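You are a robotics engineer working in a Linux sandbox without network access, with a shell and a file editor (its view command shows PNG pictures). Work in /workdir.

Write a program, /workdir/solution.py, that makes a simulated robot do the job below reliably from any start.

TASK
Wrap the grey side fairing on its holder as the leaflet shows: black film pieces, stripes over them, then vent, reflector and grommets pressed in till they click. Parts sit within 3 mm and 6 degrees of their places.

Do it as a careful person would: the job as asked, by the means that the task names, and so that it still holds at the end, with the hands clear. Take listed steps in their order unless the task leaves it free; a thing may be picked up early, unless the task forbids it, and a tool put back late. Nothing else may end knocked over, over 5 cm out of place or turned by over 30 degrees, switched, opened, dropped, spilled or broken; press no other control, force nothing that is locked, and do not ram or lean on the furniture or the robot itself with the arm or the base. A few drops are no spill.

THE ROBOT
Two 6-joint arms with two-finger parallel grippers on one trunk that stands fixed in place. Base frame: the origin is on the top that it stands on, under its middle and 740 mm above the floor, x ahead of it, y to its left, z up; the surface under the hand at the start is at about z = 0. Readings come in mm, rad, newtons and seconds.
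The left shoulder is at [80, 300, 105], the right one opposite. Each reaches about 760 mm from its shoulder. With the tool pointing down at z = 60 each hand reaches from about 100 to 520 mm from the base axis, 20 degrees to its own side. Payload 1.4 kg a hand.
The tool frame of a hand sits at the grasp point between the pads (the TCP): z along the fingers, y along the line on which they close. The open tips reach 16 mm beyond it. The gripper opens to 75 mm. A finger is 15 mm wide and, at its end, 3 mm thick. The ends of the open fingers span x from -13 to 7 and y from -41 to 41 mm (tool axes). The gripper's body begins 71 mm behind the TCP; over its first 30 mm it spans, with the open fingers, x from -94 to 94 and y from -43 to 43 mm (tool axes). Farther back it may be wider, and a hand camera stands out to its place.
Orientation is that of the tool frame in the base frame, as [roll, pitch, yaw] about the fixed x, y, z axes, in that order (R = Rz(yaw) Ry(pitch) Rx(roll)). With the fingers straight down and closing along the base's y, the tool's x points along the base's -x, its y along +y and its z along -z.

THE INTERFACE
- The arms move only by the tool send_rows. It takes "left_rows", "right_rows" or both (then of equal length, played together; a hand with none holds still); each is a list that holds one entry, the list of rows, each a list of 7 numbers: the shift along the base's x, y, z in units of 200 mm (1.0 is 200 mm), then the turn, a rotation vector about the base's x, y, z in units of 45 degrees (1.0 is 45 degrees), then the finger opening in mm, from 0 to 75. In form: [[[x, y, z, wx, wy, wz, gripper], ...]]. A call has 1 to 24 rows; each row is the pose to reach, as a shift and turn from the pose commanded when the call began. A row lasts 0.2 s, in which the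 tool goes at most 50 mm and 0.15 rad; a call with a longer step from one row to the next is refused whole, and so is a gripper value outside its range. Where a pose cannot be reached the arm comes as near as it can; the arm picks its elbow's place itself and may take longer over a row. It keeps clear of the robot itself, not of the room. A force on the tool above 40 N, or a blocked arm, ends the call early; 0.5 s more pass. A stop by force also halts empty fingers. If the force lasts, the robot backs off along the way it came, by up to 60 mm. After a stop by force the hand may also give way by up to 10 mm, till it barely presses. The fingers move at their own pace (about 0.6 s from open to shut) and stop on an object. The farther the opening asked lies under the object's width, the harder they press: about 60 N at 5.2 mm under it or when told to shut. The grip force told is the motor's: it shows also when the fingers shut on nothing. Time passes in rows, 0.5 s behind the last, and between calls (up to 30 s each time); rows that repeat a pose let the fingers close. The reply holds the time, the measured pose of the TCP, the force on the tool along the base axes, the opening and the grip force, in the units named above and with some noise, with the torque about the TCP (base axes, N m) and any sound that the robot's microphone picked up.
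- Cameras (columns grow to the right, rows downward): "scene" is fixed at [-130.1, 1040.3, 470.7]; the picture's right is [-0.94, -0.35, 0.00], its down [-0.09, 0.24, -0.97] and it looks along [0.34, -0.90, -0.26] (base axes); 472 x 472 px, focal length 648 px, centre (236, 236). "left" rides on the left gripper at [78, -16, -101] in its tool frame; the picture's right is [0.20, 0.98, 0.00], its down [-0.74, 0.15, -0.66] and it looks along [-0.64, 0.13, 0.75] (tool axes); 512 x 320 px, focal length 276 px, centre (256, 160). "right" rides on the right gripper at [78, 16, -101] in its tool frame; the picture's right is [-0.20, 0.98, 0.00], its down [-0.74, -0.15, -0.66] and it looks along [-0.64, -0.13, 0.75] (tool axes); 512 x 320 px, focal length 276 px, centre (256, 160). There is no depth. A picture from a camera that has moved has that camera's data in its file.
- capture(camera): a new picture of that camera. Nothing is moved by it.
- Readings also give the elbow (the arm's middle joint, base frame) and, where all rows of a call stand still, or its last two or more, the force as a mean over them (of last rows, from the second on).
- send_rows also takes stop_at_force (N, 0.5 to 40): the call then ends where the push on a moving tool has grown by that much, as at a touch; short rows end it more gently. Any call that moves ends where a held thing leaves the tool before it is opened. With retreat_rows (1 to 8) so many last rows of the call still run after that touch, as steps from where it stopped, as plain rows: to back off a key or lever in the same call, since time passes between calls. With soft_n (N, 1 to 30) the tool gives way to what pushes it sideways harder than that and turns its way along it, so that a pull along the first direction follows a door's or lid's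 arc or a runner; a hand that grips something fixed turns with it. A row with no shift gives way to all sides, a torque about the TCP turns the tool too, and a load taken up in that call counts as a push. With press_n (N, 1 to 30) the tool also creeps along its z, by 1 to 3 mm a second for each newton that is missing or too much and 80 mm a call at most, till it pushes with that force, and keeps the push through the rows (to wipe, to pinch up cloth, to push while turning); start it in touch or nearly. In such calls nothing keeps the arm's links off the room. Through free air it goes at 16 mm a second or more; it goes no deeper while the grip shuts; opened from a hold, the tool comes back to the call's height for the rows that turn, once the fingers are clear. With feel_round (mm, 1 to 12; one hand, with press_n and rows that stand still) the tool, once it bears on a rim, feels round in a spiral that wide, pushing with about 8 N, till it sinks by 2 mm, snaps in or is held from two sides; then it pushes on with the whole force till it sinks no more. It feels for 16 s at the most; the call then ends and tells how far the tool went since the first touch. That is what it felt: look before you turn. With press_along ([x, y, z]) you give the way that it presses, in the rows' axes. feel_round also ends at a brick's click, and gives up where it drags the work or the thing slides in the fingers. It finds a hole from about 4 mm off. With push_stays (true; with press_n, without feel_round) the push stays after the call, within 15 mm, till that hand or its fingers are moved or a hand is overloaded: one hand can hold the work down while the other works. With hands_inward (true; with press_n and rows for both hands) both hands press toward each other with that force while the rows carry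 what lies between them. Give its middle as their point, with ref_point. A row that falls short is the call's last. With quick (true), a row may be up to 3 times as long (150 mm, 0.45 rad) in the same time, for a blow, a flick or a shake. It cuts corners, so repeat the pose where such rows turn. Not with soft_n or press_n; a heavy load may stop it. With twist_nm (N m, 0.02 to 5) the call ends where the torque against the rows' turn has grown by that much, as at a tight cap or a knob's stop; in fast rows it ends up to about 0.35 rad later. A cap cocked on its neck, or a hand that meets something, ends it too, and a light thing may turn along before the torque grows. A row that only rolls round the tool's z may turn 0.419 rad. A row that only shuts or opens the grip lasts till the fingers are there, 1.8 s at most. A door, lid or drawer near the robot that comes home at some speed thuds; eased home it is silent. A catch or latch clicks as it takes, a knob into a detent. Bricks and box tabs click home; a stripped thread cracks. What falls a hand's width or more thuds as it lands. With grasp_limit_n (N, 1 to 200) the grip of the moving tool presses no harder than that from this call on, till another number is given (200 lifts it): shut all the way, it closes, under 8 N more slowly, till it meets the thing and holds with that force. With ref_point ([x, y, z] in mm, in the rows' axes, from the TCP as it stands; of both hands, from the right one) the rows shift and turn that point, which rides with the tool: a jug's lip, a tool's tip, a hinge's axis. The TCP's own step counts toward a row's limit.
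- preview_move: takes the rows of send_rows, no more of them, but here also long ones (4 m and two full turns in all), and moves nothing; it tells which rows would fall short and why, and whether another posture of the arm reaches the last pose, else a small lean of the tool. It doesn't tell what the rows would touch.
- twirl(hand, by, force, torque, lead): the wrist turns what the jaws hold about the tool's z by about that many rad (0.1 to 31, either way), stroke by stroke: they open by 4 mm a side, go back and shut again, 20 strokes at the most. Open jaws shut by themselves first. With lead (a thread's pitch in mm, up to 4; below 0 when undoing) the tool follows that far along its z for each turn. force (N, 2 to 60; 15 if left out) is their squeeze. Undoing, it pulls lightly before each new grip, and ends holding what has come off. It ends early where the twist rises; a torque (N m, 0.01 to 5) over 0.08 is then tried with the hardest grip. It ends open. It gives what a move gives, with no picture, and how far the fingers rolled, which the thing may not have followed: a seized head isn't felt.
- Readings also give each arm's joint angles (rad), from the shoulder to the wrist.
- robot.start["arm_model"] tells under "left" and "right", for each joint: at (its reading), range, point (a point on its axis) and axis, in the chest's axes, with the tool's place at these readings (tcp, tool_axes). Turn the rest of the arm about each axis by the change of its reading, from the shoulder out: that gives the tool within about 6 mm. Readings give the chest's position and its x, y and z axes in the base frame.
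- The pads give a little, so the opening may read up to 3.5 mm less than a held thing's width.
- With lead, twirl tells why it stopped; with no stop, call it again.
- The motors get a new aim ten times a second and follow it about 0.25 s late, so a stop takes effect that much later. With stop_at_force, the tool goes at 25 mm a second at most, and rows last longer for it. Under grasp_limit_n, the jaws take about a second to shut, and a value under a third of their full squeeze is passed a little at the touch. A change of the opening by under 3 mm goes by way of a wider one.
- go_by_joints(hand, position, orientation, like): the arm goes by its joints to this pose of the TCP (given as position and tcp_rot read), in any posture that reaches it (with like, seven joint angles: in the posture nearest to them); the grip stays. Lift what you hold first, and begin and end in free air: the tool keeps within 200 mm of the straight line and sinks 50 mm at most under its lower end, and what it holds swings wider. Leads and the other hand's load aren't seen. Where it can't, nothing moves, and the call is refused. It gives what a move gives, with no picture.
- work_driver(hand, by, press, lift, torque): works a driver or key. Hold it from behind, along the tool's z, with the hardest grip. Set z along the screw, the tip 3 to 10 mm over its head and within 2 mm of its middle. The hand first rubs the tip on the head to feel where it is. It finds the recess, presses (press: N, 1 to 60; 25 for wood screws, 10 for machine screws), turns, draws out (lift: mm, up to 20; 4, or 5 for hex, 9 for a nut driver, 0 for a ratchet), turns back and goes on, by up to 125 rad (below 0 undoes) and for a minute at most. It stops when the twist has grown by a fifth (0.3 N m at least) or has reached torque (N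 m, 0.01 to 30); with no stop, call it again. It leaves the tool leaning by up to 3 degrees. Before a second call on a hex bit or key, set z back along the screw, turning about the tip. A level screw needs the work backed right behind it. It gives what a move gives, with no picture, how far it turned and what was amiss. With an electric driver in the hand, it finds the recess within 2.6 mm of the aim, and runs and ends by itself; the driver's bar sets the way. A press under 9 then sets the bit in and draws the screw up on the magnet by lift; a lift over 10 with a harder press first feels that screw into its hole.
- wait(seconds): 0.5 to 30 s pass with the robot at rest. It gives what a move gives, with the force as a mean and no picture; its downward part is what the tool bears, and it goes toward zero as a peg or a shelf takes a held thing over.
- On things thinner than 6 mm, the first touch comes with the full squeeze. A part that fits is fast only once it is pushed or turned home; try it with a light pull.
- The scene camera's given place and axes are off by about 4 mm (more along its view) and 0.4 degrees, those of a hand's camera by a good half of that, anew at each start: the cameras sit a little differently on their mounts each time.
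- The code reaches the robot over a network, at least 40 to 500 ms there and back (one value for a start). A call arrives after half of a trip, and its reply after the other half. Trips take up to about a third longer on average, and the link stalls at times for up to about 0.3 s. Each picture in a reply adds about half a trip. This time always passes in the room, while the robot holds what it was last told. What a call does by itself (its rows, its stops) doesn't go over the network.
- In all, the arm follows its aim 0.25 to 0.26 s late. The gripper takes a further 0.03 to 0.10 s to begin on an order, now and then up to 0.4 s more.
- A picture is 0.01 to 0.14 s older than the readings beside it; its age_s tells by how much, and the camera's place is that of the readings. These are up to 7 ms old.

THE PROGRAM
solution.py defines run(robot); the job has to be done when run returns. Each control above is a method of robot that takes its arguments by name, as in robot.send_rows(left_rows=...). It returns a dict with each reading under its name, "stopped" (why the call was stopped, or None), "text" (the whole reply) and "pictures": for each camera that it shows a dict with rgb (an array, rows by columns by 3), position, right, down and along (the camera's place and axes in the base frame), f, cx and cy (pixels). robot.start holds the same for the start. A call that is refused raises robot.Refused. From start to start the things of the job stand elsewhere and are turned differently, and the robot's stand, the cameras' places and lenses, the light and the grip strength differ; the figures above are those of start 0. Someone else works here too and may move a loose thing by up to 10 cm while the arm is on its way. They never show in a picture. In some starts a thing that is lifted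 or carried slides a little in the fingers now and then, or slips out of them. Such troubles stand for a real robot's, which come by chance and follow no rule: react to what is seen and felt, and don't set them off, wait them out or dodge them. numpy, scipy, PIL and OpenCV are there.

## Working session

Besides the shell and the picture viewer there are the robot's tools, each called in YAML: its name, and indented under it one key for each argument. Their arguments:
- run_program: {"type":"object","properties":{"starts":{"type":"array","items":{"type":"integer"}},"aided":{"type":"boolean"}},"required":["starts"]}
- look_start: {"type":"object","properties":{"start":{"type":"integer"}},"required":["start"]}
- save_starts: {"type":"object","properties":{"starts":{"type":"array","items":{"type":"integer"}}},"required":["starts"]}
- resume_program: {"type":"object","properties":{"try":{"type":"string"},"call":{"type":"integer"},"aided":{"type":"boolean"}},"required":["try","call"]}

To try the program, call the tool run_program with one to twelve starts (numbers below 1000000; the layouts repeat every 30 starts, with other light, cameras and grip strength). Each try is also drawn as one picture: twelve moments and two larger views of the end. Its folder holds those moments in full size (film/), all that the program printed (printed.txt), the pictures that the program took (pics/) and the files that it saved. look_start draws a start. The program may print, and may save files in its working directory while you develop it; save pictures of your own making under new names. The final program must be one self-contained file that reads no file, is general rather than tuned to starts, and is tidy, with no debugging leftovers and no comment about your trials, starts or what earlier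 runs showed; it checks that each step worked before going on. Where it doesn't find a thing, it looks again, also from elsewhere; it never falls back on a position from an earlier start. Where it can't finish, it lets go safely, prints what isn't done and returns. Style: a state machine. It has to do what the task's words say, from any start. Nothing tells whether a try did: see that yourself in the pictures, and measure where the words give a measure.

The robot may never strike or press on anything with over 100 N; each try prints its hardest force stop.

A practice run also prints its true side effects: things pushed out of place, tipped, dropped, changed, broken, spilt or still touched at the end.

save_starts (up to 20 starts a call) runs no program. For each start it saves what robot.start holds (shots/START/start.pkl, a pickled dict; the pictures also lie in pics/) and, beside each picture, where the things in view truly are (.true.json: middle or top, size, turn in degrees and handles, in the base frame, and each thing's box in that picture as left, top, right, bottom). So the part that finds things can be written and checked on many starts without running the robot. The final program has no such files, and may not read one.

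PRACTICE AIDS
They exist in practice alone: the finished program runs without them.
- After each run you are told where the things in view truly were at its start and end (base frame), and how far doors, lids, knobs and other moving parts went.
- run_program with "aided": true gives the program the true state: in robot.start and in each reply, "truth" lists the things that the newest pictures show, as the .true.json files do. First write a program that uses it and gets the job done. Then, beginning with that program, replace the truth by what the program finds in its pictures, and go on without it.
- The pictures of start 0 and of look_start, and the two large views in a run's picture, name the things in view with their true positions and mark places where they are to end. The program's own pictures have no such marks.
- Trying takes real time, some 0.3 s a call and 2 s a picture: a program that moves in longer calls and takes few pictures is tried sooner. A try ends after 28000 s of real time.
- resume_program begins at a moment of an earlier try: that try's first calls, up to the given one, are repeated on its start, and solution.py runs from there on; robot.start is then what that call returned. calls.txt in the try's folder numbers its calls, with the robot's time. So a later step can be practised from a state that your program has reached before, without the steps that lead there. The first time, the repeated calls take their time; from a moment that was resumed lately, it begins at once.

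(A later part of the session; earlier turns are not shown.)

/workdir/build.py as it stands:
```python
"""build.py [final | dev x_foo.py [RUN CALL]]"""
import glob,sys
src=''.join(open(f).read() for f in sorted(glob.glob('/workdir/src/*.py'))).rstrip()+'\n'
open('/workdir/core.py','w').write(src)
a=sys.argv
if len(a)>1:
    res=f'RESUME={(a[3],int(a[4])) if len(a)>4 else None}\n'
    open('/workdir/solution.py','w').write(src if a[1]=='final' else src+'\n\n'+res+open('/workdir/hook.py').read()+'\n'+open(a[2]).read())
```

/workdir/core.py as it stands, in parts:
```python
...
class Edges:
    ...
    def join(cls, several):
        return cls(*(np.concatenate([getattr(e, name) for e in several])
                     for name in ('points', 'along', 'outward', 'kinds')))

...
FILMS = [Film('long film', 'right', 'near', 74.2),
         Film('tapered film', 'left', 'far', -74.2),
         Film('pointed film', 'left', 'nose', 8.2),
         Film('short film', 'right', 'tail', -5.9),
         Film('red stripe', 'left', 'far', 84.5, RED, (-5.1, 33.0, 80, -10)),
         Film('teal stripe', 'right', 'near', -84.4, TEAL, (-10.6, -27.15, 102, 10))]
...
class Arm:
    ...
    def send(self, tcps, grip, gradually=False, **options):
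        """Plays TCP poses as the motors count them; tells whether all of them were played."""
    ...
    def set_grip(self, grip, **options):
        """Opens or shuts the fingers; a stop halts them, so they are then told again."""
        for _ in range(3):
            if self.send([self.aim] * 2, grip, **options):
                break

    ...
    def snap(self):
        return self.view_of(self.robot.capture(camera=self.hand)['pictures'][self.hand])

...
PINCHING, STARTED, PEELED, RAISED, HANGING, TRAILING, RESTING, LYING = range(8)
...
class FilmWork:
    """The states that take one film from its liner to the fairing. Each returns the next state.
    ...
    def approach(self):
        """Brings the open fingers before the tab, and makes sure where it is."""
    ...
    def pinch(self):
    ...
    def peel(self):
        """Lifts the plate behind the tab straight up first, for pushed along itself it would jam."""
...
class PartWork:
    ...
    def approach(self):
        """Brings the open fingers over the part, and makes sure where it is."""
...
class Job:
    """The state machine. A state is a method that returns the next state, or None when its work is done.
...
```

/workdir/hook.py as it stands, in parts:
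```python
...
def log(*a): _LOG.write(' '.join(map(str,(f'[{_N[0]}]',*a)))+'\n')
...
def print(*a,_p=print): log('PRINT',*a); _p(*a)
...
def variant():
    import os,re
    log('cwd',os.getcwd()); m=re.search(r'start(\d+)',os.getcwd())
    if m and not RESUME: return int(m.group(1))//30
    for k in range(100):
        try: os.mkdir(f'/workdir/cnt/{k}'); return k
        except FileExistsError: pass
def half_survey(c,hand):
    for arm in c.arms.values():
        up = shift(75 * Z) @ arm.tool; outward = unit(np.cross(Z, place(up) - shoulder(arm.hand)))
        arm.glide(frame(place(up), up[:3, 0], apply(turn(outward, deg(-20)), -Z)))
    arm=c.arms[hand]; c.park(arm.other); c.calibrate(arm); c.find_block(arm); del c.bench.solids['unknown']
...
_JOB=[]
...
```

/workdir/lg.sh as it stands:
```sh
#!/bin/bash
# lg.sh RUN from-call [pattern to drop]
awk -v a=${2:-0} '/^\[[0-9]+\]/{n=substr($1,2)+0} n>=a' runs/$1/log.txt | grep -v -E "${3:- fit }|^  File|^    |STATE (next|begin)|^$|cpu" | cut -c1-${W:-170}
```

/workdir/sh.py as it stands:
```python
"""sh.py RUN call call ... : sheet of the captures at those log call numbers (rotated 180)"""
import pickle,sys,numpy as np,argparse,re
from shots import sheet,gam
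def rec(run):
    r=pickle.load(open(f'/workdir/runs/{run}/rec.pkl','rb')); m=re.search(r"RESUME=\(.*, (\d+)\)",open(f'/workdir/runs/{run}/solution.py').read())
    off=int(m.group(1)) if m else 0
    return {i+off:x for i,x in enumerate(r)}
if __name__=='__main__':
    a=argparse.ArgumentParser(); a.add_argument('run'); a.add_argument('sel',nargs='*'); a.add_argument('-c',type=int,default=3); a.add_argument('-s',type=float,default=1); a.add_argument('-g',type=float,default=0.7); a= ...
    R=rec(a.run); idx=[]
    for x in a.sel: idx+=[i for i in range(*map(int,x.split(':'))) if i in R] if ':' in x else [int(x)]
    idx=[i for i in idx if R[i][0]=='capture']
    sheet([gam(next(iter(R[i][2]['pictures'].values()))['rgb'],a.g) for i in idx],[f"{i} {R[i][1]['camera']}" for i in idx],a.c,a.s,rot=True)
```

```bash
cd /workdir; for s in 9 27 29 39 57 59 69 87 89 99 117 119; do echo "== $s"; grep -E "RES|lags|rock_loose|plan|see_block" runs/064_start$s/log.txt | cut -c1-130 | sed 's/^\[[0-9]*\] //' | tr '\n' ';' | sed 's/RES //g; s/roll \[[^]]*\]//'; echo; done
```

```text
== 9
plan short film pitch [35. 35. 35. 35. 40. 45. 45. 50.]  skew -20 side -1 angle 70;see_block True moved [-0.96  0.05 -1.06] tool off [-19.2    8.44  13.59];see_block True moved [ 0.63 -1.72 -0.12] tool off [-0.7   1.61  0.83];pinch v 0 [0] op 0.1;rock_loose True lag 0.7;lags [9, 1, 0, 0, 1, 0, 1, 2, 3];peeled [11] pitch 35.0;plain [48] [43] op 0.1 F 53.3;plain [48] [76] op 0.1 F 52.9;plain [52] [71] op 0.1 F 52.4;slow [52] [63] op 0.1 F 53.2;slow [61] [0] op 0.0 F 41.4;soft [0] [0] op 0.0 F 30.8;soft [0] [0] op 0.0 F 30.4;
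== 27
plan short film pitch [35. 35. 35. 35. 35. 40. 40. 40.]  skew -15 side 1 angle 70;see_block True moved [-1.94 -0.45 -2.73] tool off [-18.06   6.06  16.87];see_block True moved [-0.1   0.52  0.42] tool off [ 0.3  -0.64 -0.59];pinch v 0 [0] op 0.2;rock_loose True lag 2.7;lags [9, 0, 0, 0, 0, 0, 0, 1, 0];peeled [9] pitch 35.0;plain [44] [44] op 0.2 F 55.0;plain [45] [77] op 0.2 F 55.0;plain [45] [72] op 0.2 F 55.4;slow [45] [42] op 0.5 F 0.3;slow [47] [76] op 0.2 F 55.2;soft [46] [74] op 0.2 F 54.6;soft [47] [72] op 0.2 F 55.3;
== 29
plan short film pitch [35. 35. 35. 35. 35. 40. 45. 45.]  skew -35 side 1 angle 70;see_block True moved [-2.77  0.25 -2.9 ] tool off [-11.6   14.94  14.72];see_block True moved [-0.65 -0.28  1.85] tool off [-0.19  0.36 -2.95];pinch v 0 [0] op 0.1;rock_loose True lag 0.6;lags [10, 1, 0, 1, 1, 1, 1, 1, 0];peeled [32] pitch 35.0;plain [42] [78] op 0.1 F 59.5;plain [60] [49] op 0.0 F 58.7;plain [97] [1] op 0.0 F 45.6;slow [1] [1] op 0.0 F 46.1;slow [1] [1] op 0.0 F 45.5;soft [1] [1] op 0.0 F 34.6;soft [1] [1] op 0.0 F 34.9;
== 39
plan short film pitch [35. 35. 35. 35. 40. 45. 45. 50.]  skew -20 side -1 angle 70;see_block True moved [-0.58 -0.34 -0.25] tool off [-19.91   9.06  13.69];see_block True moved [ 0.41 -1.44 -0.24] tool off [-0.55  0.44  1.42];pinch v 1 [0] op 0.2;rock_loose True lag 1.5;lags [9, 0, 2, 3, 2, 1, 1, 1, 1];peeled [8] pitch 35.0;plain [47] [64] op 0.2 F 53.4;plain [51] [56] op 0.2 F 53.2;plain [50] [65] op 0.2 F 52.7;slow [0] [0] op 0.0 F 41.0;slow [0] [0] op 0.0 F 40.5;soft [0] [0] op 0.0 F 30.6;soft [0] [0] op 0.0 F 30.7;
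== 57
plan short film pitch [35. 35. 35. 35. 35. 40. 40. 40.]  skew -15 side 1 angle 70;see_block True moved [-2.4  -1.3  -1.12] tool off [-17.24   6.89  14.21];see_block True moved [-0.31  0.18  0.28] tool off [ 0.69 -0.88 -0.42];pinch v 1 [0] op 0.0;rock_loose True lag 0.2;lags [6, 1, 1, 1, 0, 1, 1, 1, 0];peeled [15] pitch 35.0;plain [44] [35] op 0.0 F 54.6;plain [44] [69] op 0.0 F 55.0;plain [44] [66] op 0.0 F 55.2;slow [44] [37] op 0.0 F 54.0;slow [46] [47] op 0.0 F 52.7;soft [53] [100] op 0.0 F 31.4;soft [101] [89] op 0.0 F 34.1;
== 59
plan short film pitch [35. 35. 35. 35. 35. 40. 45. 45.]  skew -35 side 1 angle 70;see_block True moved [-1.26  0.33 -5.86] tool off [-15.03  13.71  17.03];see_block True moved [ 0.09 -0.42  3.11] tool off [-1.2   0.17 -4.57];pinch v 1 [0] op 0.1;rock_loose True lag 2.0;lags [11, 1, 1, 1, 2, 1, 0, 1, 1];peeled [10] pitch 35.0;plain [45] [67] op 0.0 F 59.7;plain [49] [67] op 0.0 F 60.0;plain [46] [63] op 0.0 F 59.9;slow [45] [42] op 1.1 F 0.2;slow [46] [58] op 0.0 F 60.3;soft [49] [60] op 0.0 F 59.5;soft [106] [85] op 0.0 F 34.4;
== 69
plan short film pitch [35. 35. 35. 35. 40. 45. 45. 50.]  skew -20 side -1 angle 70;see_block True moved [-0.47  1.48 -1.4 ] tool off [-19.18   4.97  16.16];see_block True moved [ 0.54 -1.17 -0.05] tool off [0.04 0.42 1.52];pinch v 2 [0] op 0.0;rock_loose True lag 0.6;lags [9, 0, 1, 1, 0, 1, 0, 2, 2];peeled [45] pitch 35.0;plain [48] [45] op 0.0 F 52.1;plain [55] [46] op 0.0 F 51.8;plain [46] [46] op 0.0 F 52.0;slow [46] [47] op 0.0 F 51.8;slow [47] [46] op 0.0 F 51.3;soft [103] [84] op 0.0 F 30.5;soft [93] [96] op 0.0 F 40.8;
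== 87
plan short film pitch [35. 35. 35. 35. 35. 40. 40. 40.]  skew -15 side 1 angle 70;see_block True moved [ 0.41 -1.22 -0.3 ] tool off [-17.95   6.77  14.26];see_block True moved [ 0.04 -1.15  0.2 ] tool off [-0.38 -0.89  0.33];pinch v 2 [0] op 0.2;rock_loose True lag 0.2;lags [8, 0, 1, 0, 0, 1, 1, 1, 1];peeled [15] pitch 35.0;plain [44] [47] op 0.2 F 54.5;plain [53] [73] op 0.2 F 55.0;plain [53] [72] op 0.2 F 55.6;slow [58] [47] op 0.0 F 53.9;slow [59] [46] op 0.0 F 52.9;soft [80] [180] op 0.0 F 34.8;soft [180] [180] op 0.0 F 31.8;
== 89
plan short film pitch [35. 35. 35. 35. 35. 40. 45. 45.]  skew -30 side 1 angle 70;see_block True moved [-2.97  1.43 -2.89] tool off [-13.18  11.59  15.18];see_block True moved [0.04 1.22 1.77] tool off [ 1.84  0.72 -2.86];pinch v 2 [0] op 0.0;rock_loose True lag 0.9;lags [11, 1, 1, 1, 0, 2, 1, 1, 1];peeled [9] pitch 35.0;plain [44] [57] op 0.0 F 59.8;plain [43] [66] op 0.0 F 60.2;plain [43] [66] op 0.0 F 59.3;slow [44] [63] op 0.0 F 60.0;slow [43] [59] op 0.0 F 59.9;soft [43] [65] op 0.0 F 59.9;soft [44] [66] op 0.0 F 58.1;
== 99
plan short film pitch [35. 35. 35. 40. 45. 60. 70. 70.]  skew 5 side 1 angle 70;see_block True moved [ 0.8   0.36 -1.47] tool off [-22.45  -0.97  16.27];see_block True moved [-0.63 -0.51  0.88] tool off [ 0.34 -0.13 -1.74];pinch v 3 [0] op 0.0;rock_loose False lag 10.4;rock_loose False lag 11.8;rock_loose False lag 14.4;rock_loose False lag 15.6;rock_loose False lag 15.5;rock_loose False lag 18.4;trouble the short film does not come off its liner;peeled [0] pitch 40.0;plain [0] [0] op 0.0 F 40.8;plain [0] [0] op 0.0 F 41.2;plain [0] [0] op 0.0 F 41.1;slow [0] [0] op 0.0 F 41.0;slow [0] [0] op 0.0 F 39.7;soft [0] [0] op 0.0 F 30.7;soft [0] [0] op 0.0 F 31.0;
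== 117
plan short film pitch [35. 35. 35. 35. 35. 40. 40. 40.]  skew -20 side 1 angle 70;see_block True moved [ 0.3  -2.23 -1.94] tool off [-18.35   9.05  12.99];see_block True moved [ 0.33  0.06 -0.04] tool off [-1.29  0.77  0.39];pinch v 3 [0] op 0.0;rock_loose False lag 7.5;rock_loose False lag 9.1;rock_loose False lag 10.4;rock_loose False lag 12.0;rock_loose False lag 15.0;rock_loose False lag 18.1;trouble the short film does not come off its liner;peeled [0] pitch 35.0;plain [0] [0] op 0.0 F 42.3;plain [0] [0] op 0.0 F 42.3;plain [0] [0] op 0.0 F 42.4;slow [0] [0] op 0.0 F 42.4;slow [0] [0] op 0.0 F 42.5;soft [0] [0] op 0.0 F 31.6;soft [0] [0] op 0.0 F 31.2;
== 119
plan short film pitch [35. 35. 35. 35. 40. 50. 55. 55.]  skew -25 side 1 angle 70;see_block True moved [ 0.85  0.31 -7.65] tool off [-17.87  10.27  21.47];see_block True moved [ 0.49 -0.6   2.78] tool off [-0.82  1.19 -3.95];pinch v 3 [0] op 0.0;rock_loose False lag 12.1;rock_loose False lag 13.0;rock_loose False lag 16.5;trouble the short film does not come off its liner;peeled [0] pitch 35.0;plain [0] [0] op 0.0 F 46.2;plain [0] [0] op 0.0 F 45.7;plain [0] [0] op 0.0 F 45.7;slow [0] [0] op 0.0 F 45.7;slow [0] [0] op 0.0 F 45.8;soft [0] [0] op 0.0 F 34.3;soft [0] [0] op 0.0 F 35.2;
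```

```bash
cd /workdir && cat mx.py | head -40; for s in 27 89 69 59; do grep -E "RES (pinch|peeled|soft)" runs/064_start$s/log.txt | cut -c1-60; ls runs/064_start$s/pics | tail -4; done; ls runs/064_start27/film
```

```text
"""mx.py [-c cols] [-s scale] [-z x,y,w,h] run:call ... -> v/m.png"""
import sys,argparse,numpy as np
from sh import rec
from shots import sheet,gam
a=argparse.ArgumentParser(); a.add_argument('sel',nargs='*'); a.add_argument('-c',type=int,default=3); a.add_argument('-s',type=float,default=1); a.add_argument('-g',type=float,default=0.6); a.add_argument('-z',default=None); a=a.parse_args()
ims,names=[],[]; C={}
for s in a.sel:
    run,calls=s.split(':'); R=C.setdefault(run,None) or rec(run); C[run]=R
    for c in calls.split(','):
        for i in (range(int(c.split('-')[0]),int(c.split('-')[1])+1) if '-' in c else [int(c)]):
            if i in R and R[i][0]=='capture':
                im=gam(next(iter(R[i][2]['pictures'].values()))['rgb'],a.g)[::-1,::-1]
                if a.z: x,y,w,h=map(int,a.z.split(',')); im=im[y:y+h,x:x+w]
                ims.append(np.ascontiguousarray(im)); names.append(f'{run.split("start")[-1]}:{i}')
sheet(ims,names,a.c,a.s)
[36] RES pinch v 0 [0] op 0.2
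[48] RES peeled [9] pitch 35.0
[60] RES soft [46] [74] op 0.2 F 54.6
[62] RES soft [47] [72] op 0.2 F 55.3
060_right.json
060_right.png
079_right.json
079_right.png
[36] RES pinch v 2 [0] op 0.0
[48] RES peeled [9] pitch 35.0
[60] RES soft [43] [65] op 0.0 F 59.9
[62] RES soft [44] [66] op 0.0 F 58.1
059_right.json
059_right.png
077_right.json
077_right.png
[37] RES pinch v 2 [0] op 0.0
[49] RES peeled [45] pitch 35.0
[61] RES soft [103] [84] op 0.0 F 30.5
[63] RES soft [93] [96] op 0.0 F 40.8
060_right.json
060_right.png
078_right.json
078_right.png
[37] RES pinch v 1 [0] op 0.1
[49] RES peeled [10] pitch 35.0
[61] RES soft [49] [60] op 0.0 F 59.5
[63] RES soft [106] [85] op 0.0 F 34.4
059_right.json
059_right.png
078_right.json
078_right.png
00_0s.png
01_18s.png
02_24s.png
03_40s.png
04_45s.png
05_61s.png
06_68s.png
07_79s.png
08_84s.png
09_96s.png
10_113s.png
11_121s.png
```

```bash
cd /workdir && python3 mx.py -c 3 -s 1.6 -z 100,0,320,260 064_start27:36,48,63 064_start89:36,48,63 064_start69:37,49,64
```

```text
(no output)
```

View /workdir/v/m.png

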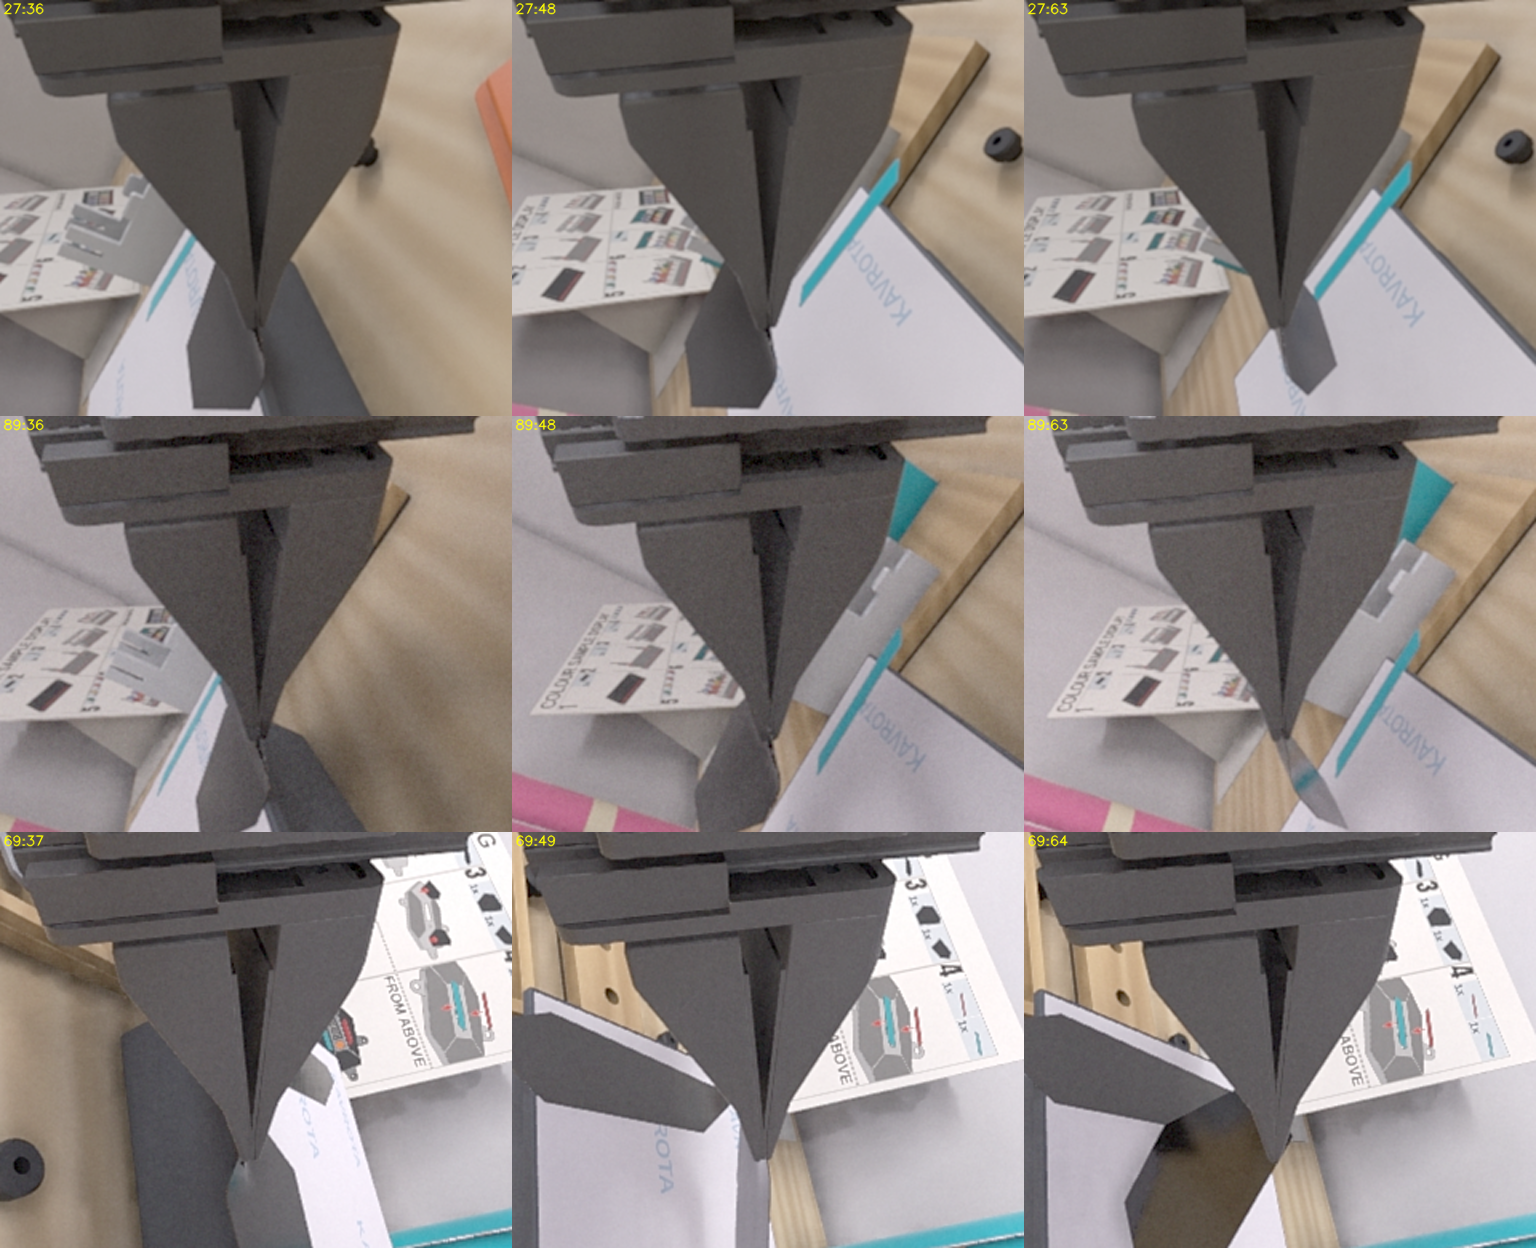

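```bash
cd /workdir && W=150 ./lg.sh 063_start1049 298 2>/dev/null | grep -v "fit " | head -30; python3 - <<'E'
from sh import rec
for s,a in ((1049,297),(1047,287),(1029,314),(1022,298),(1023,296)):
    R=rec(f'063_start{s}')
    out=[]
    for c in range(a,a+32):
        tr=R[c][2].get('truth') or []
        out+=[f"{c}{'c' if R[c][0]=='capture' else ''}:{t.get('tilt')}" for t in tr if 'short' in t['name']]
    print(s,' '.join(out))
E
```

```text
[299] lags [11, 0, 0, 0, 0, 1, 0, 0, 2]
[299] STATE carry short film t 631.3
[301] STATE land short film t 635.5
[304] measure FAILED
[306] measure FAILED
[308] measure FAILED
[310] measure FAILED
[310] PRINT Trouble: the short film is not to be seen on the fairing
[310] STATE lift short film t 651.3
[313] STATE land short film t 656.3
[316] meas S0.35 r0 tip  -6.4  -0.6 tab  -6.2   0.5  -0.7 hd -2.0 sl 24 off [0. 0. 0.] skew -15 F
[318] meas S0.35 r1 tip   1.8  -0.5 tab   1.1  -2.4   0.2 hd  2.8 sl 25 off [ 6.4 -1.6  0.4] skew -13 F
[320] meas S0.00 r2 tip   0.6   1.6 tab   1.0   2.3  -0.1 hd -1.0 sl 10 off [4.5 2.1 0.3] skew -16 F
[322] meas S0.00 r3 tip   1.6   2.7 tab   0.7   1.2  -1.1 hd  1.4 sl 10 off [4.1 0.2 0.4] skew -15 F
[324] meas S0.00 r4 tip  -0.0   1.3 tab  -0.5   0.9  -1.3 hd -0.0 sl  9 off [ 3.1 -0.1  0.9] skew -17 F
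[326] meas S0.00 r5 tip  -0.2   0.9 tab  -0.5   0.2   0.1 hd  0.5 sl 12 off [ 3.1 -0.9  1.6] skew -17 F
[328] meas S-0.53 r5 tip  -0.2  -0.0 tab  -0.4  -0.9   0.7 hd  0.6 sl  7 off [ 3.1 -0.9  1.6] skew -17 F
[330] meas S-1.00 r5 tip  -0.1   1.0 tab  -0.3   0.4  -0.2 hd  0.4 sl -1 off [ 3.3 -0.5  1.2] skew -17 F
[330] STATE pin short film t 679.5
[336] dab left 2 off [ 3.8  -3.47 -4.26] lean 68 force [-0.2 -0.5  6.5]
[339] let_go lag [0.36 0.37 0.37] helper [ 17.57  15.84 -65.32]
[341] STATE smooth short film t 697.1
[356] dab left 33 off [ 3.51  1.06 -4.46] lean 45 force [-0.9  1.3  6.2]
[357] STATE check short film t 764.9
[359] FINAL short film x y deg [0.32 0.74 0.76] corner 1.7 col [0.2 0.2 0.3 0.1 0.1 0.1 0.  0.1 0.1]
[359] STATE approach red stripe t 767.3
[359] plan red stripe pitch [35. 35. 35. 35. 35. 35. 35. 35.] roll [0. 0. 0. 0. 0. 0. 0. 0.] skew 0 side 1 angle 70
[362] see_block True moved [ 0.09 -0.6   0.23] tool off [-20.63   1.09  13.37]
[362] STATE pinch red stripe t 778.1
[364] see_block True moved [-0.34  0.35  0.41] tool off [-0.13  0.09  0.06]
1049 297:47 298:81 299c:81 300:72 301c:72 302:107 303:99 304c:99 305:95 306c:95 307:91 308c:91 309:89 310c:89 311:72 312:37 313:64 314:9 315:9 316c:9 317:7 318c:7 319:27 320c:27 321:15 322c:15 323:17 324c:17 325:17 326c:17 327:13 328c:13
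1047 287:52 288:81 289c:81 290:64 291c:64 292:12 293:14 294c:14 295:9 296c:9 297:9 298c:9 299:2 300c:2 301:0 302c:0 303:0 304:0 305:0 306:0 307:0 308:5 309c:5 310:15 311:15 312c:15 313:15 314:15 315:15 316:15 317:15 318:15
1029 314:50 315:84 316c:84 317:73 318c:73 319:47 320:47 321c:47 322:57 323c:57 324:57 325c:57 326:58 327c:58 328:58 329c:58 330:58 331c:58 332:65 333:40 334:66 335:54 336:54 337c:54 338:58 339c:58 340:54 341c:54 342:53 343c:53 344:54 345c:54
1022 298:44 299:40 300c:40 301:27 302c:27 303:27 304:26 305c:26 306:25 307c:25 308:10 309c:10 310:5 311c:5 312:1 313c:1 314:1 315:0 316:0 317:0 318:0 319:5 320c:5 321:1 322:10 323c:10 324:15 325:15 326:15 327:15 328:15 329:15
1023 296:49 297:62 298c:61 299:46 300c:46 301:34 302:35 303c:35 304:35 305c:35 306:32 307c:32 308:10 309c:10 310:10 311c:10 312:11 313c:11 314:3 315c:3 316:2 317c:2 318:2 319:2 320:5 321c:5 322:6 323:10 324c:10 325:15 326:15 327:15
```

```bash
cd /workdir && python3 mx.py -c 3 -s 1.2 063_start1049:304,306,308,316,320,330 063_start1029:321,325,329
```

```text
(no output)
```

View /workdir/v/m.png

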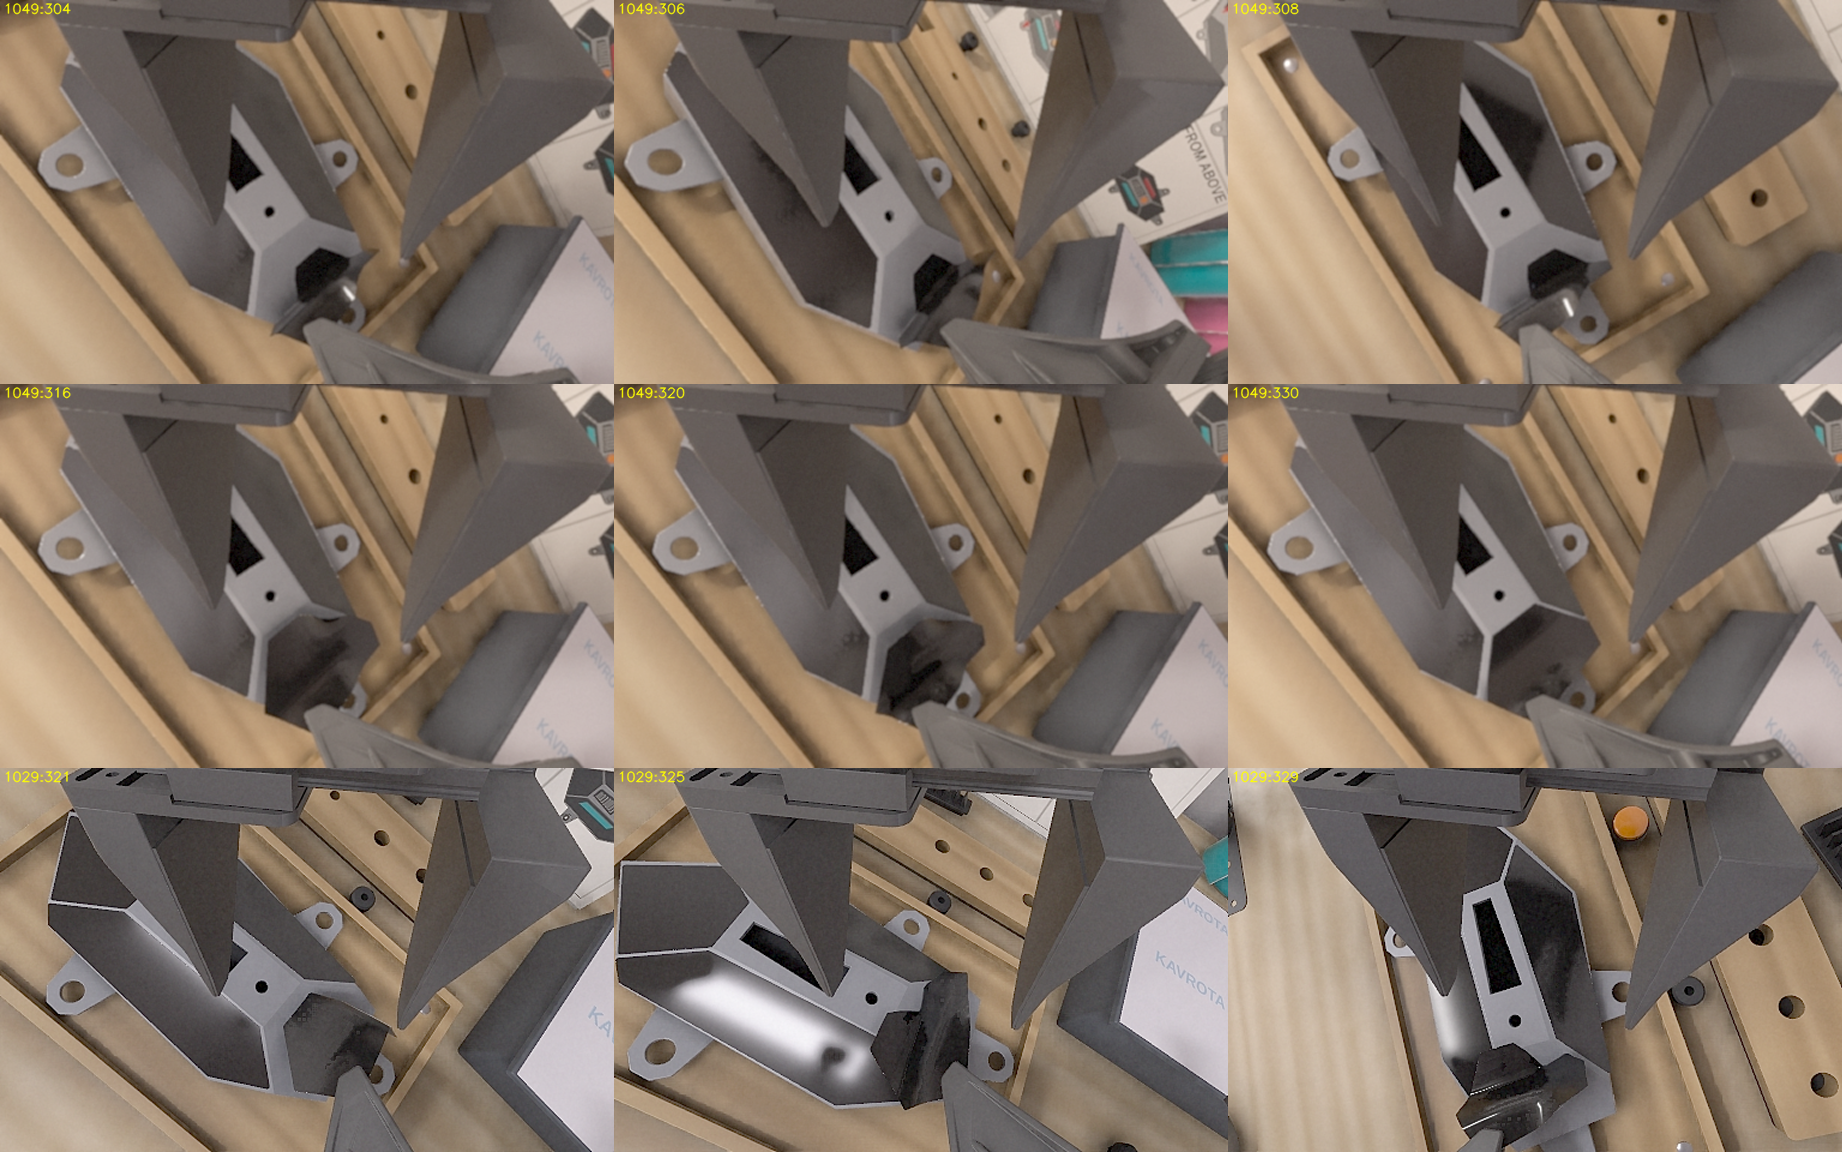

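```bash
cd /workdir && W=150 ./lg.sh 063_start1047 288 2>/dev/null | grep -v "fit " | head -22; W=150 ./lg.sh 063_start1029 315 2>/dev/null | grep -v "fit " | head -24; python3 - <<'E'
from sh import rec
for s,a in ((1047,287),):
    R=rec(f'063_start{s}')
    for c in range(a,a+42):
        tr=R[c][2].get('truth') or []
        for t in tr:
            if 'short' in t['name']: print(c,R[c][0][:4],t['middle'],t.get('tilt'),t.get('turn'),end=' | ')
E
python3 mx.py -c 4 -s 1.5 -z 130,130,300,190 063_start1047:294,296,298,300,302,309,312
```

```text
[289] lags [11, 0, 0, 0, 1, 1, 1, 1, 1]
[289] STATE carry short film t 661.0
[291] STATE land short film t 666.1
[294] meas S0.35 r0 tip  -1.4   4.9 tab  -2.5   2.6  -0.7 hd  2.9 sl 22 off [0. 0. 0.] skew -15 F
[296] meas S0.00 r1 tip  -0.6  -0.4 tab  -0.9  -0.8  -0.8 hd  0.2 sl 10 off [ 1.3 -2.2  0.4] skew -18 F
[298] meas S0.00 r2 tip  -0.3   0.3 tab  -0.7  -0.1  -1.1 hd  0.3 sl 10 off [ 1.7 -1.9  0.7] skew -18 F
[300] meas S-0.67 r2 tip  -1.3  -0.4 tab  -1.5  -0.2  -1.3 hd -0.3 sl  2 off [ 1.7 -1.9  0.7] skew -18 F
[302] meas S-1.00 r2 tip  -1.4   0.1 tab  -1.4   0.4  -0.6 hd -0.3 sl  1 off [ 1.8 -1.9  1.4] skew -18 F
[302] STATE pin short film t 682.0
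[308] dab left 2 off [ 4.98 -0.57 -2.45] lean 30 force [ 0.2 -2.7  6.4]
[311] let_go lag [ 0.69 -0.76  1.77] helper [ 11.27   4.05 -29.73]
[313] STATE smooth short film t 698.5
[328] dab left 33 off [ 3.18  0.59 -3.04] lean 30 force [ 2.5 -3.7  6.3]
[329] STATE check short film t 769.2
[331] FINAL short film x y deg [-3.24  0.11  2.25] corner 4.9 col [ 0.1  0.1  0.2 -0.   0.   0.1 -0.   0.   0.1]
[331] STATE approach red stripe t 771.6
[331] plan red stripe pitch [35. 35. 35. 35. 35. 35. 35. 35.] roll [0. 0. 0. 0. 0. 0. 0. 0.] skew 5 side -1 angle 70
[333] see_block True moved [2.26 3.18 1.45] tool off [-21.48  -5.86  15.24]
[333] STATE pinch red stripe t 780.3
[335] see_block True moved [ 0.35 -1.21  0.17] tool off [-0.15 -0.15  0.2 ]
[340] STATE peel red stripe t 791.2
[350] lags [1, 0, 0, 1, 1, 1, 3, 1, 1]
[316] lags [8, 1, 1, 1, 1, 2, 0, 2, 2]
[316] STATE carry short film t 690.1
[318] STATE land short film t 695.1
[321] meas S0.35 r0 tip -11.3  -7.3 tab -10.7  -5.7  -0.1 hd -2.1 sl 23 off [0. 0. 0.] skew -20 F
[323] measure FAILED
[325] measure FAILED
[327] measure FAILED
[329] measure FAILED
[331] measure FAILED
[331] PRINT Trouble: the short film is not to be seen on the fairing
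[331] STATE lift short film t 714.6
[334] STATE land short film t 719.0
[337] meas S0.35 r0 tip  -0.2  -1.6 tab   1.5   1.3   0.3 hd -4.7 sl 24 off [11.3  5.2  0. ] skew -18 F
[339] meas S0.35 r1 tip   2.0   2.8 tab   2.3   2.4   0.4 hd -0.2 sl 24 off [11.4  2.1 -0.1] skew -13 F
[341] measure FAILED
[343] meas S0.00 r2 tip   2.5   0.6 tab   1.9  -1.3   0.3 hd  2.4 sl 12 off [ 9.4 -0.8 -0.3] skew -13 F
[345] meas S0.00 r3 tip   1.8   1.2 tab   0.8  -1.7  -0.6 hd  3.3 sl  9 off [ 7.9  0.6 -0.5] skew -16 F
[347] meas S0.00 r4 tip   0.9   0.0 tab   1.2   0.5  -0.7 hd -1.2 sl  9 off [ 6.8  2.3 -0.2] skew -19 F
[349] meas S0.00 r5 tip   1.1  -0.3 tab   1.8   0.9  -0.5 hd -2.2 sl  9 off [6.3 1.4 0.1] skew -18 F
[351] meas S0.00 r6 tip   1.3  -0.2 tab   1.7   0.3  -0.4 hd -1.5 sl  9 off [5.6 0.  0.4] skew -16 F
[353] meas S0.00 r7 tip   1.6  -0.1 tab   1.9   0.3  -0.5 hd -1.2 sl  9 off [ 4.8 -1.   0.6] skew -14 F
[355] meas S0.00 r8 tip   1.1   0.2 tab   1.2   0.1  -0.8 hd -0.7 sl  8 off [ 3.8 -1.7  0.8] skew -13 F
[357] measure FAILED
[359] measure FAILEDTraceback (most recent call last):
  File "<stdin>", line 7, in <module>
KeyError: 'middle'
```

View /workdir/v/m.png

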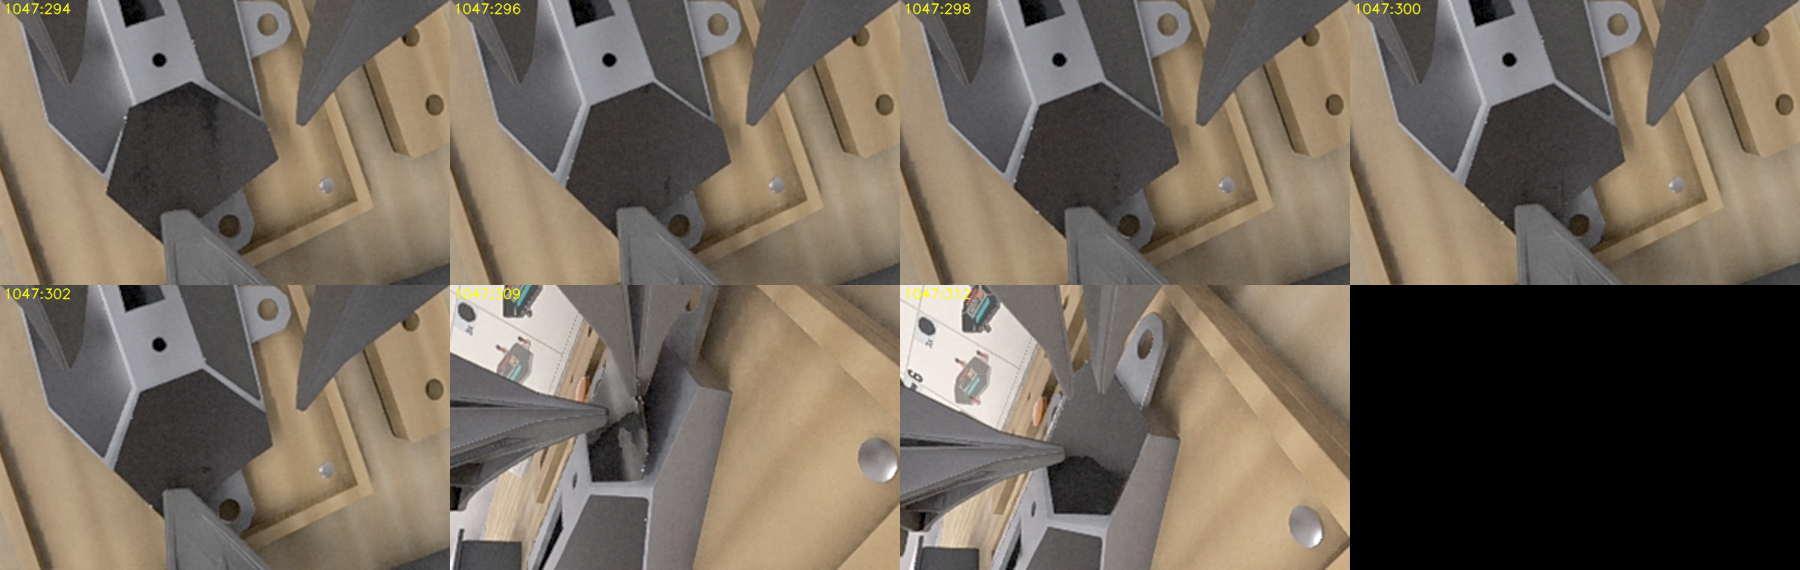

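```bash
cd /workdir && grep -h "FINAL" runs/063_*/log.txt | sed 's/^\[[0-9]*\] //; s/col.*//' | python3 -c "
import sys,re,numpy as np,collections
D=collections.defaultdict(list)
for l in sys.stdin:
    n=l.split()[1]; D[n].append([float(x) for x in re.search(r'\[(.*)\]',l).group(1).split()])
for n,v in D.items(): v=np.array(v); print(n,len(v),v.mean(0).round(2),v.std(0).round(2),v[:,0].round(1))
"
cat > x_short.py <<'E'
LIMITS[:]=[6,200]
def tilt(arm):
    return [t.get('tilt',t.get('tilt_deg',0)) for t in arm.reply.get('truth') or [] if 'short' in t['name'] and 'film' in t['name']]
@dev
def run(robot):
    job=Job(robot); _JOB[:]=[job]; v=variant()%3; c=job.cell
    f=FILMS[3]
    half_survey(c,'right')
    w=FilmWork(c,f); arm=w.holder
    FilmWork.straighten=lambda s: None
    w.approach(); w.pinch(); log('RES pinch v',v,tilt(arm),'op',arm.opening)
    try: w.peel()
    except Trouble as e: log('RES trouble',e)
    log('RES peeled',tilt(arm),'pitch',np.degrees(w.pitches[RAISED]).round())
    for g in ((0.05,0.3,0.6,1.0,0),(0.3,0.05,0.6,0),(-8,-15,-4,0.15))[v]:
        if g<0: arm.set_grip(0,grasp_limit_n=-g)
        else: arm.set_grip(g)
        a=tilt(arm),arm.opening,arm.reply['right_gripper_force']
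        arm.send([arm.aim]*8,arm.grip)
        log('RES',g,a,tilt(arm),'op',arm.opening,'F',arm.reply['right_gripper_force'])
    arm.snap()
E
python3 build.py dev x_short.py
```

```text
long 12 [-0.03  0.13 -0.39] [0.74 0.61 0.34] [-0.7  0.6  0.9  0.4  0.6 -1.8 -0.7 -0.2  0.8 -0.3 -0.   0. ]
tapered 12 [ 0.44 -0.8   0.47] [0.74 0.7  0.6 ] [-0.6 -0.5  0.5  0.1  0.1  1.5  1.2 -0.1  0.4  0.   0.5  2. ]
pointed 12 [0.63 0.08 0.16] [0.43 0.67 0.62] [0.3 0.6 0.4 0.5 0.4 0.4 1.7 1.1 0.1 0.6 0.4 1. ]
short 11 [-0.92  0.12  1.09] [0.98 0.51 0.69] [-0.6 -0.8 -1.3  0.2 -0.  -1.7 -1.7 -0.7 -0.6 -3.2  0.3]
red 12 [-0.63  0.21 -0.22] [0.69 0.7  0.32] [-0.4 -0.1 -0.9 -0.5  0.2  0.2 -1.2 -1.6 -2.1  0.1 -0.5 -0.9]
teal 12 [-0.07 -0.08 -0.12] [0.35 0.58 0.32] [-0.3 -0.1  0.1 -0.1 -0.2 -0.5  0.4  0.5  0.4 -0.2 -0.2 -0.6]
```

run_program:
  starts: [27,57,87]
  aided: true

```text
start 27: the program ran to its end; ended at 103 s after 59 calls; force stops 0; side effects: wp tail is still touched; picture: runs/065_start27/film.png
truly, at the start (base frame, mm): long black film piece middle [445.0, -277.0, 70.0], turned 173.0 degrees; teal vinyl stripe middle [394.0, -429.0, 70.0], turned 173.0 degrees; tapered black film piece middle [383.0, 245.0, 70.0], turned 4.0 degrees; red vinyl stripe middle [334.0, 404.0, 70.0], turned 4.0 degrees; pointed black film piece middle [338.0, 327.0, 70.0], turned 4.0 degrees; short black film piece middle [384.0, -352.0, 70.0], turned 173.0 degrees; black vent grille middle [282.0, 165.0, 10.0], turned -47.0 degrees; rubber grommet middle [306.0, -434.0, 9.0], turned -167.0 degrees; rubber grommet middle [236.0, -359.0, 13.0], turned 56.0 degrees; liner block middle [408.0, 325.0, 35.0], turned -86.0 degrees; stepped side panel middle [394.0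, -520.0, 64.0], turned -90.0 degrees; slotted rack middle [385.0, -565.0, 9.0], turned -90.0 degrees; stepped side panel middle [394.0, -565.0, 64.0], turned -90.0 degrees; orange felt squeegee middle [259.0, -330.0, 5.0], turned -124.0 degrees; teal header sign middle [385.0, -610.0, 40.0], turned 0.0 degrees; liner block middle [460.0, -353.0, 35.0], turned -97.0 degrees
truly, at the end (base frame, mm): long black film piece middle [443.0, -277.0, 70.0], turned 173.0 degrees; teal vinyl stripe middle [391.0, -429.0, 70.0], turned 173.0 degrees; tapered black film piece middle [383.0, 245.0, 70.0], turned 4.0 degrees; red vinyl stripe middle [334.0, 404.0, 70.0], turned 4.0 degrees; pointed black film piece middle [338.0, 327.0, 70.0], turned 4.0 degrees; short black film piece middle [425.0, -356.0, 145.0], turned 174.0 degrees; black vent grille middle [282.0, 165.0, 10.0], turned -47.0 degrees; rubber grommet middle [306.0, -434.0, 9.0], turned -167.0 degrees; rubber grommet middle [236.0, -359.0, 13.0], turned 56.0 degrees; liner block middle [458.0, -353.0, 35.0], turned -97.0 degrees; orange felt squeegee middle [259.0, -330.0, 5.0], turned -124.0 degrees; liner block middle [408.0, 325.0, 35.0], turned -86.0 degrees; stepped side panel middle [394.0, -520.0, 64.0], turned -90.0 degrees; stepped side panel middle [394.0, -565.0, 64.0], turned -90.0 degrees; slotted rack middle [385.0, -565.0, 9.0], turned -90.0 degrees; teal header sign middle [385.0, -610.0, 40.0], turned 0.0 degrees

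start 57: the program ran to its end; ended at 99 s after 56 calls; force stops 0; side effects: wp tail is still touched; picture: runs/065_start57/film.png
truly, at the start (base frame, mm): long black film piece middle [445.0, -277.0, 70.0], turned 173.0 degrees; teal vinyl stripe middle [394.0, -429.0, 70.0], turned 173.0 degrees; tapered black film piece middle [383.0, 245.0, 70.0], turned 4.0 degrees; red vinyl stripe middle [334.0, 404.0, 70.0], turned 4.0 degrees; pointed black film piece middle [338.0, 327.0, 70.0], turned 4.0 degrees; short black film piece middle [384.0, -352.0, 70.0], turned 173.0 degrees; black vent grille middle [282.0, 165.0, 10.0], turned -47.0 degrees; rubber grommet middle [306.0, -434.0, 9.0], turned -167.0 degrees; rubber grommet middle [236.0, -359.0, 13.0], turned 56.0 degrees; liner block middle [408.0, 325.0, 35.0], turned -86.0 degrees; stepped side panel middle [394.0, -520.0, 64.0], turned -90.0 degrees; slotted rack middle [385.0, -565.0, 9.0], turned -90.0 degrees; stepped side panel middle [394.0, -565.0, 64.0], turned -90.0 degrees; orange felt squeegee middle [259.0, -330.0, 5.0], turned -124.0 degrees; teal header sign middle [385.0, -610.0, 40.0], turned 0.0 degrees; liner block middle [460.0, -353.0, 35.0], turned -97.0 degrees
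truly, at the end (base frame, mm): long black film piece middle [443.0, -277.0, 70.0], turned 173.0 degrees; teal vinyl stripe middle [391.0, -429.0, 70.0], turned 173.0 degrees; tapered black film piece middle [383.0, 245.0, 70.0], turned 4.0 degrees; red vinyl stripe middle [334.0, 404.0, 70.0], turned 4.0 degrees; pointed black film piece middle [338.0, 327.0, 70.0], turned 4.0 degrees; short black film piece middle [421.0, -358.0, 144.0], turned 174.0 degrees; black vent grille middle [282.0, 165.0, 10.0], turned -47.0 degrees; orange reflector middle [434.0, -30.0, 10.0], turned 138.0 degrees; rubber grommet middle [306.0, -434.0, 9.0], turned -167.0 degrees; rubber grommet middle [236.0, -359.0, 13.0], turned 56.0 degrees; liner block middle [458.0, -353.0, 35.0], turned -97.0 degrees; orange felt squeegee middle [259.0, -330.0, 5.0], turned -124.0 degrees; stepped side panel middle [394.0, -520.0, 64.0], turned -90.0 degrees; liner block middle [408.0, 325.0, 35.0], turned -86.0 degrees; stepped side panel middle [394.0, -565.0, 64.0], turned -90.0 degrees; slotted rack middle [385.0, -565.0, 9.0], turned -90.0 degrees

start 87: the program ran to its end; ended at 104 s after 55 calls; force stops 0; side effects: wp tail is still touched; picture: runs/065_start87/film.png
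truly, at the start (base frame, mm): long black film piece middle [445.0, -277.0, 70.0], turned 173.0 degrees; teal vinyl stripe middle [394.0, -429.0, 70.0], turned 173.0 degrees; tapered black film piece middle [383.0, 245.0, 70.0], turned 4.0 degrees; red vinyl stripe middle [334.0, 404.0, 70.0], turned 4.0 degrees; pointed black film piece middle [338.0, 327.0, 70.0], turned 4.0 degrees; short black film piece middle [384.0, -352.0, 70.0], turned 173.0 degrees; black vent grille middle [282.0, 165.0, 10.0], turned -47.0 degrees; orange reflector middle [434.0, -30.0, 10.0], turned 138.0 degrees; rubber grommet middle [251.0, -234.0, 9.0], turned -86.0 degrees; rubber grommet middle [306.0, -434.0, 9.0], turned -167.0 degrees; rubber grommet middle [236.0, -359.0, 13.0], turned 56.0 degrees; liner block middle [408.0, 325.0, 35.0], turned -86.0 degrees; stepped side panel middle [394.0, -520.0, 64.0], turned -90.0 degrees; slotted rack middle [385.0, -565.0, 9.0], turned -90.0 degrees; stepped side panel middle [394.0, -565.0, 64.0], turned -90.0 degrees; orange felt squeegee middle [259.0, -330.0, 5.0], turned -124.0 degrees
truly, at the end (base frame, mm): long black film piece middle [443.0, -277.0, 70.0], turned 173.0 degrees; teal vinyl stripe middle [391.0, -429.0, 70.0], turned 173.0 degrees; tapered black film piece middle [383.0, 245.0, 70.0], turned 4.0 degrees; red vinyl stripe middle [334.0, 404.0, 70.0], turned 4.0 degrees; pointed black film piece middle [338.0, 327.0, 70.0], turned 4.0 degrees; short black film piece middle [425.0, -357.0, 144.0], turned 173.0 degrees; black vent grille middle [282.0, 165.0, 10.0], turned -47.0 degrees; orange reflector middle [434.0, -30.0, 10.0], turned 138.0 degrees; rubber grommet middle [251.0, -234.0, 9.0], turned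 -86.0 degrees; rubber grommet middle [306.0, -434.0, 9.0], turned -167.0 degrees; liner block middle [458.0, -352.0, 35.0], turned -97.0 degrees; orange felt squeegee middle [259.0, -330.0, 5.0], turned -124.0 degrees; stepped side panel middle [394.0, -520.0, 64.0], turned -90.0 degrees; liner block middle [408.0, 325.0, 35.0], turned -86.0 degrees; stepped side panel middle [394.0, -565.0, 64.0], turned -90.0 degrees; slotted rack middle [385.0, -565.0, 9.0], turned -90.0 degrees
```

```bash
cd /workdir; for s in 27 57 87; do echo "== $s"; grep -E "RES|lags|rock_loose" runs/065_start$s/log.txt | cut -c1-130 | sed 's/^\[[0-9]*\] //' | tr '\n' ';' | sed 's/RES //g; s/roll \[[^]]*\]//'; echo; done
```

```text
== 27
pinch v 0 [0] op 0.2;rock_loose True lag 0.3;lags [9, 2, 1, 0, 0, 2, 1, 1, 1];peeled [11] pitch 35.0;0.05 ([11], 0.2, 55.0) [11] op 0.2 F 54.8;0.3 ([11], 0.2, 54.9) [11] op 0.2 F 55.2;0.6 ([11], 0.2, 54.7) [11] op 0.2 F 54.9;1.0 ([11], 0.2, 55.4) [11] op 0.2 F 54.9;0 ([11], 0.2, 55.1) [11] op 0.2 F 54.9;
== 57
pinch v 1 [0] op 0.2;rock_loose True lag 0.8;lags [8, 1, 1, 1, 1, 0, 0, 0, 2];peeled [27] pitch 35.0;0.3 ([27], 0.2, 55.2) [27] op 0.2 F 55.0;0.05 ([27], 0.2, 55.4) [27] op 0.2 F 54.8;0.6 ([27], 0.2, 54.3) [27] op 0.2 F 54.8;0 ([27], 0.2, 54.7) [27] op 0.2 F 55.1;
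== 87
pinch v 2 [0] op 0.2;rock_loose True lag 1.2;lags [10, 0, 0, 0, 0, 1, 2, 0, 1];peeled [2] pitch 35.0;-8 ([2], 0.2, 54.6) [2] op 0.2 F 54.9;-15 ([2], 0.2, 55.3) [2] op 0.2 F 54.9;-4 ([2], 0.2, 55.1) [2] op 0.2 F 54.9;0.15 ([2], 0.2, 54.8) [2] op 0.2 F 55.3;
```

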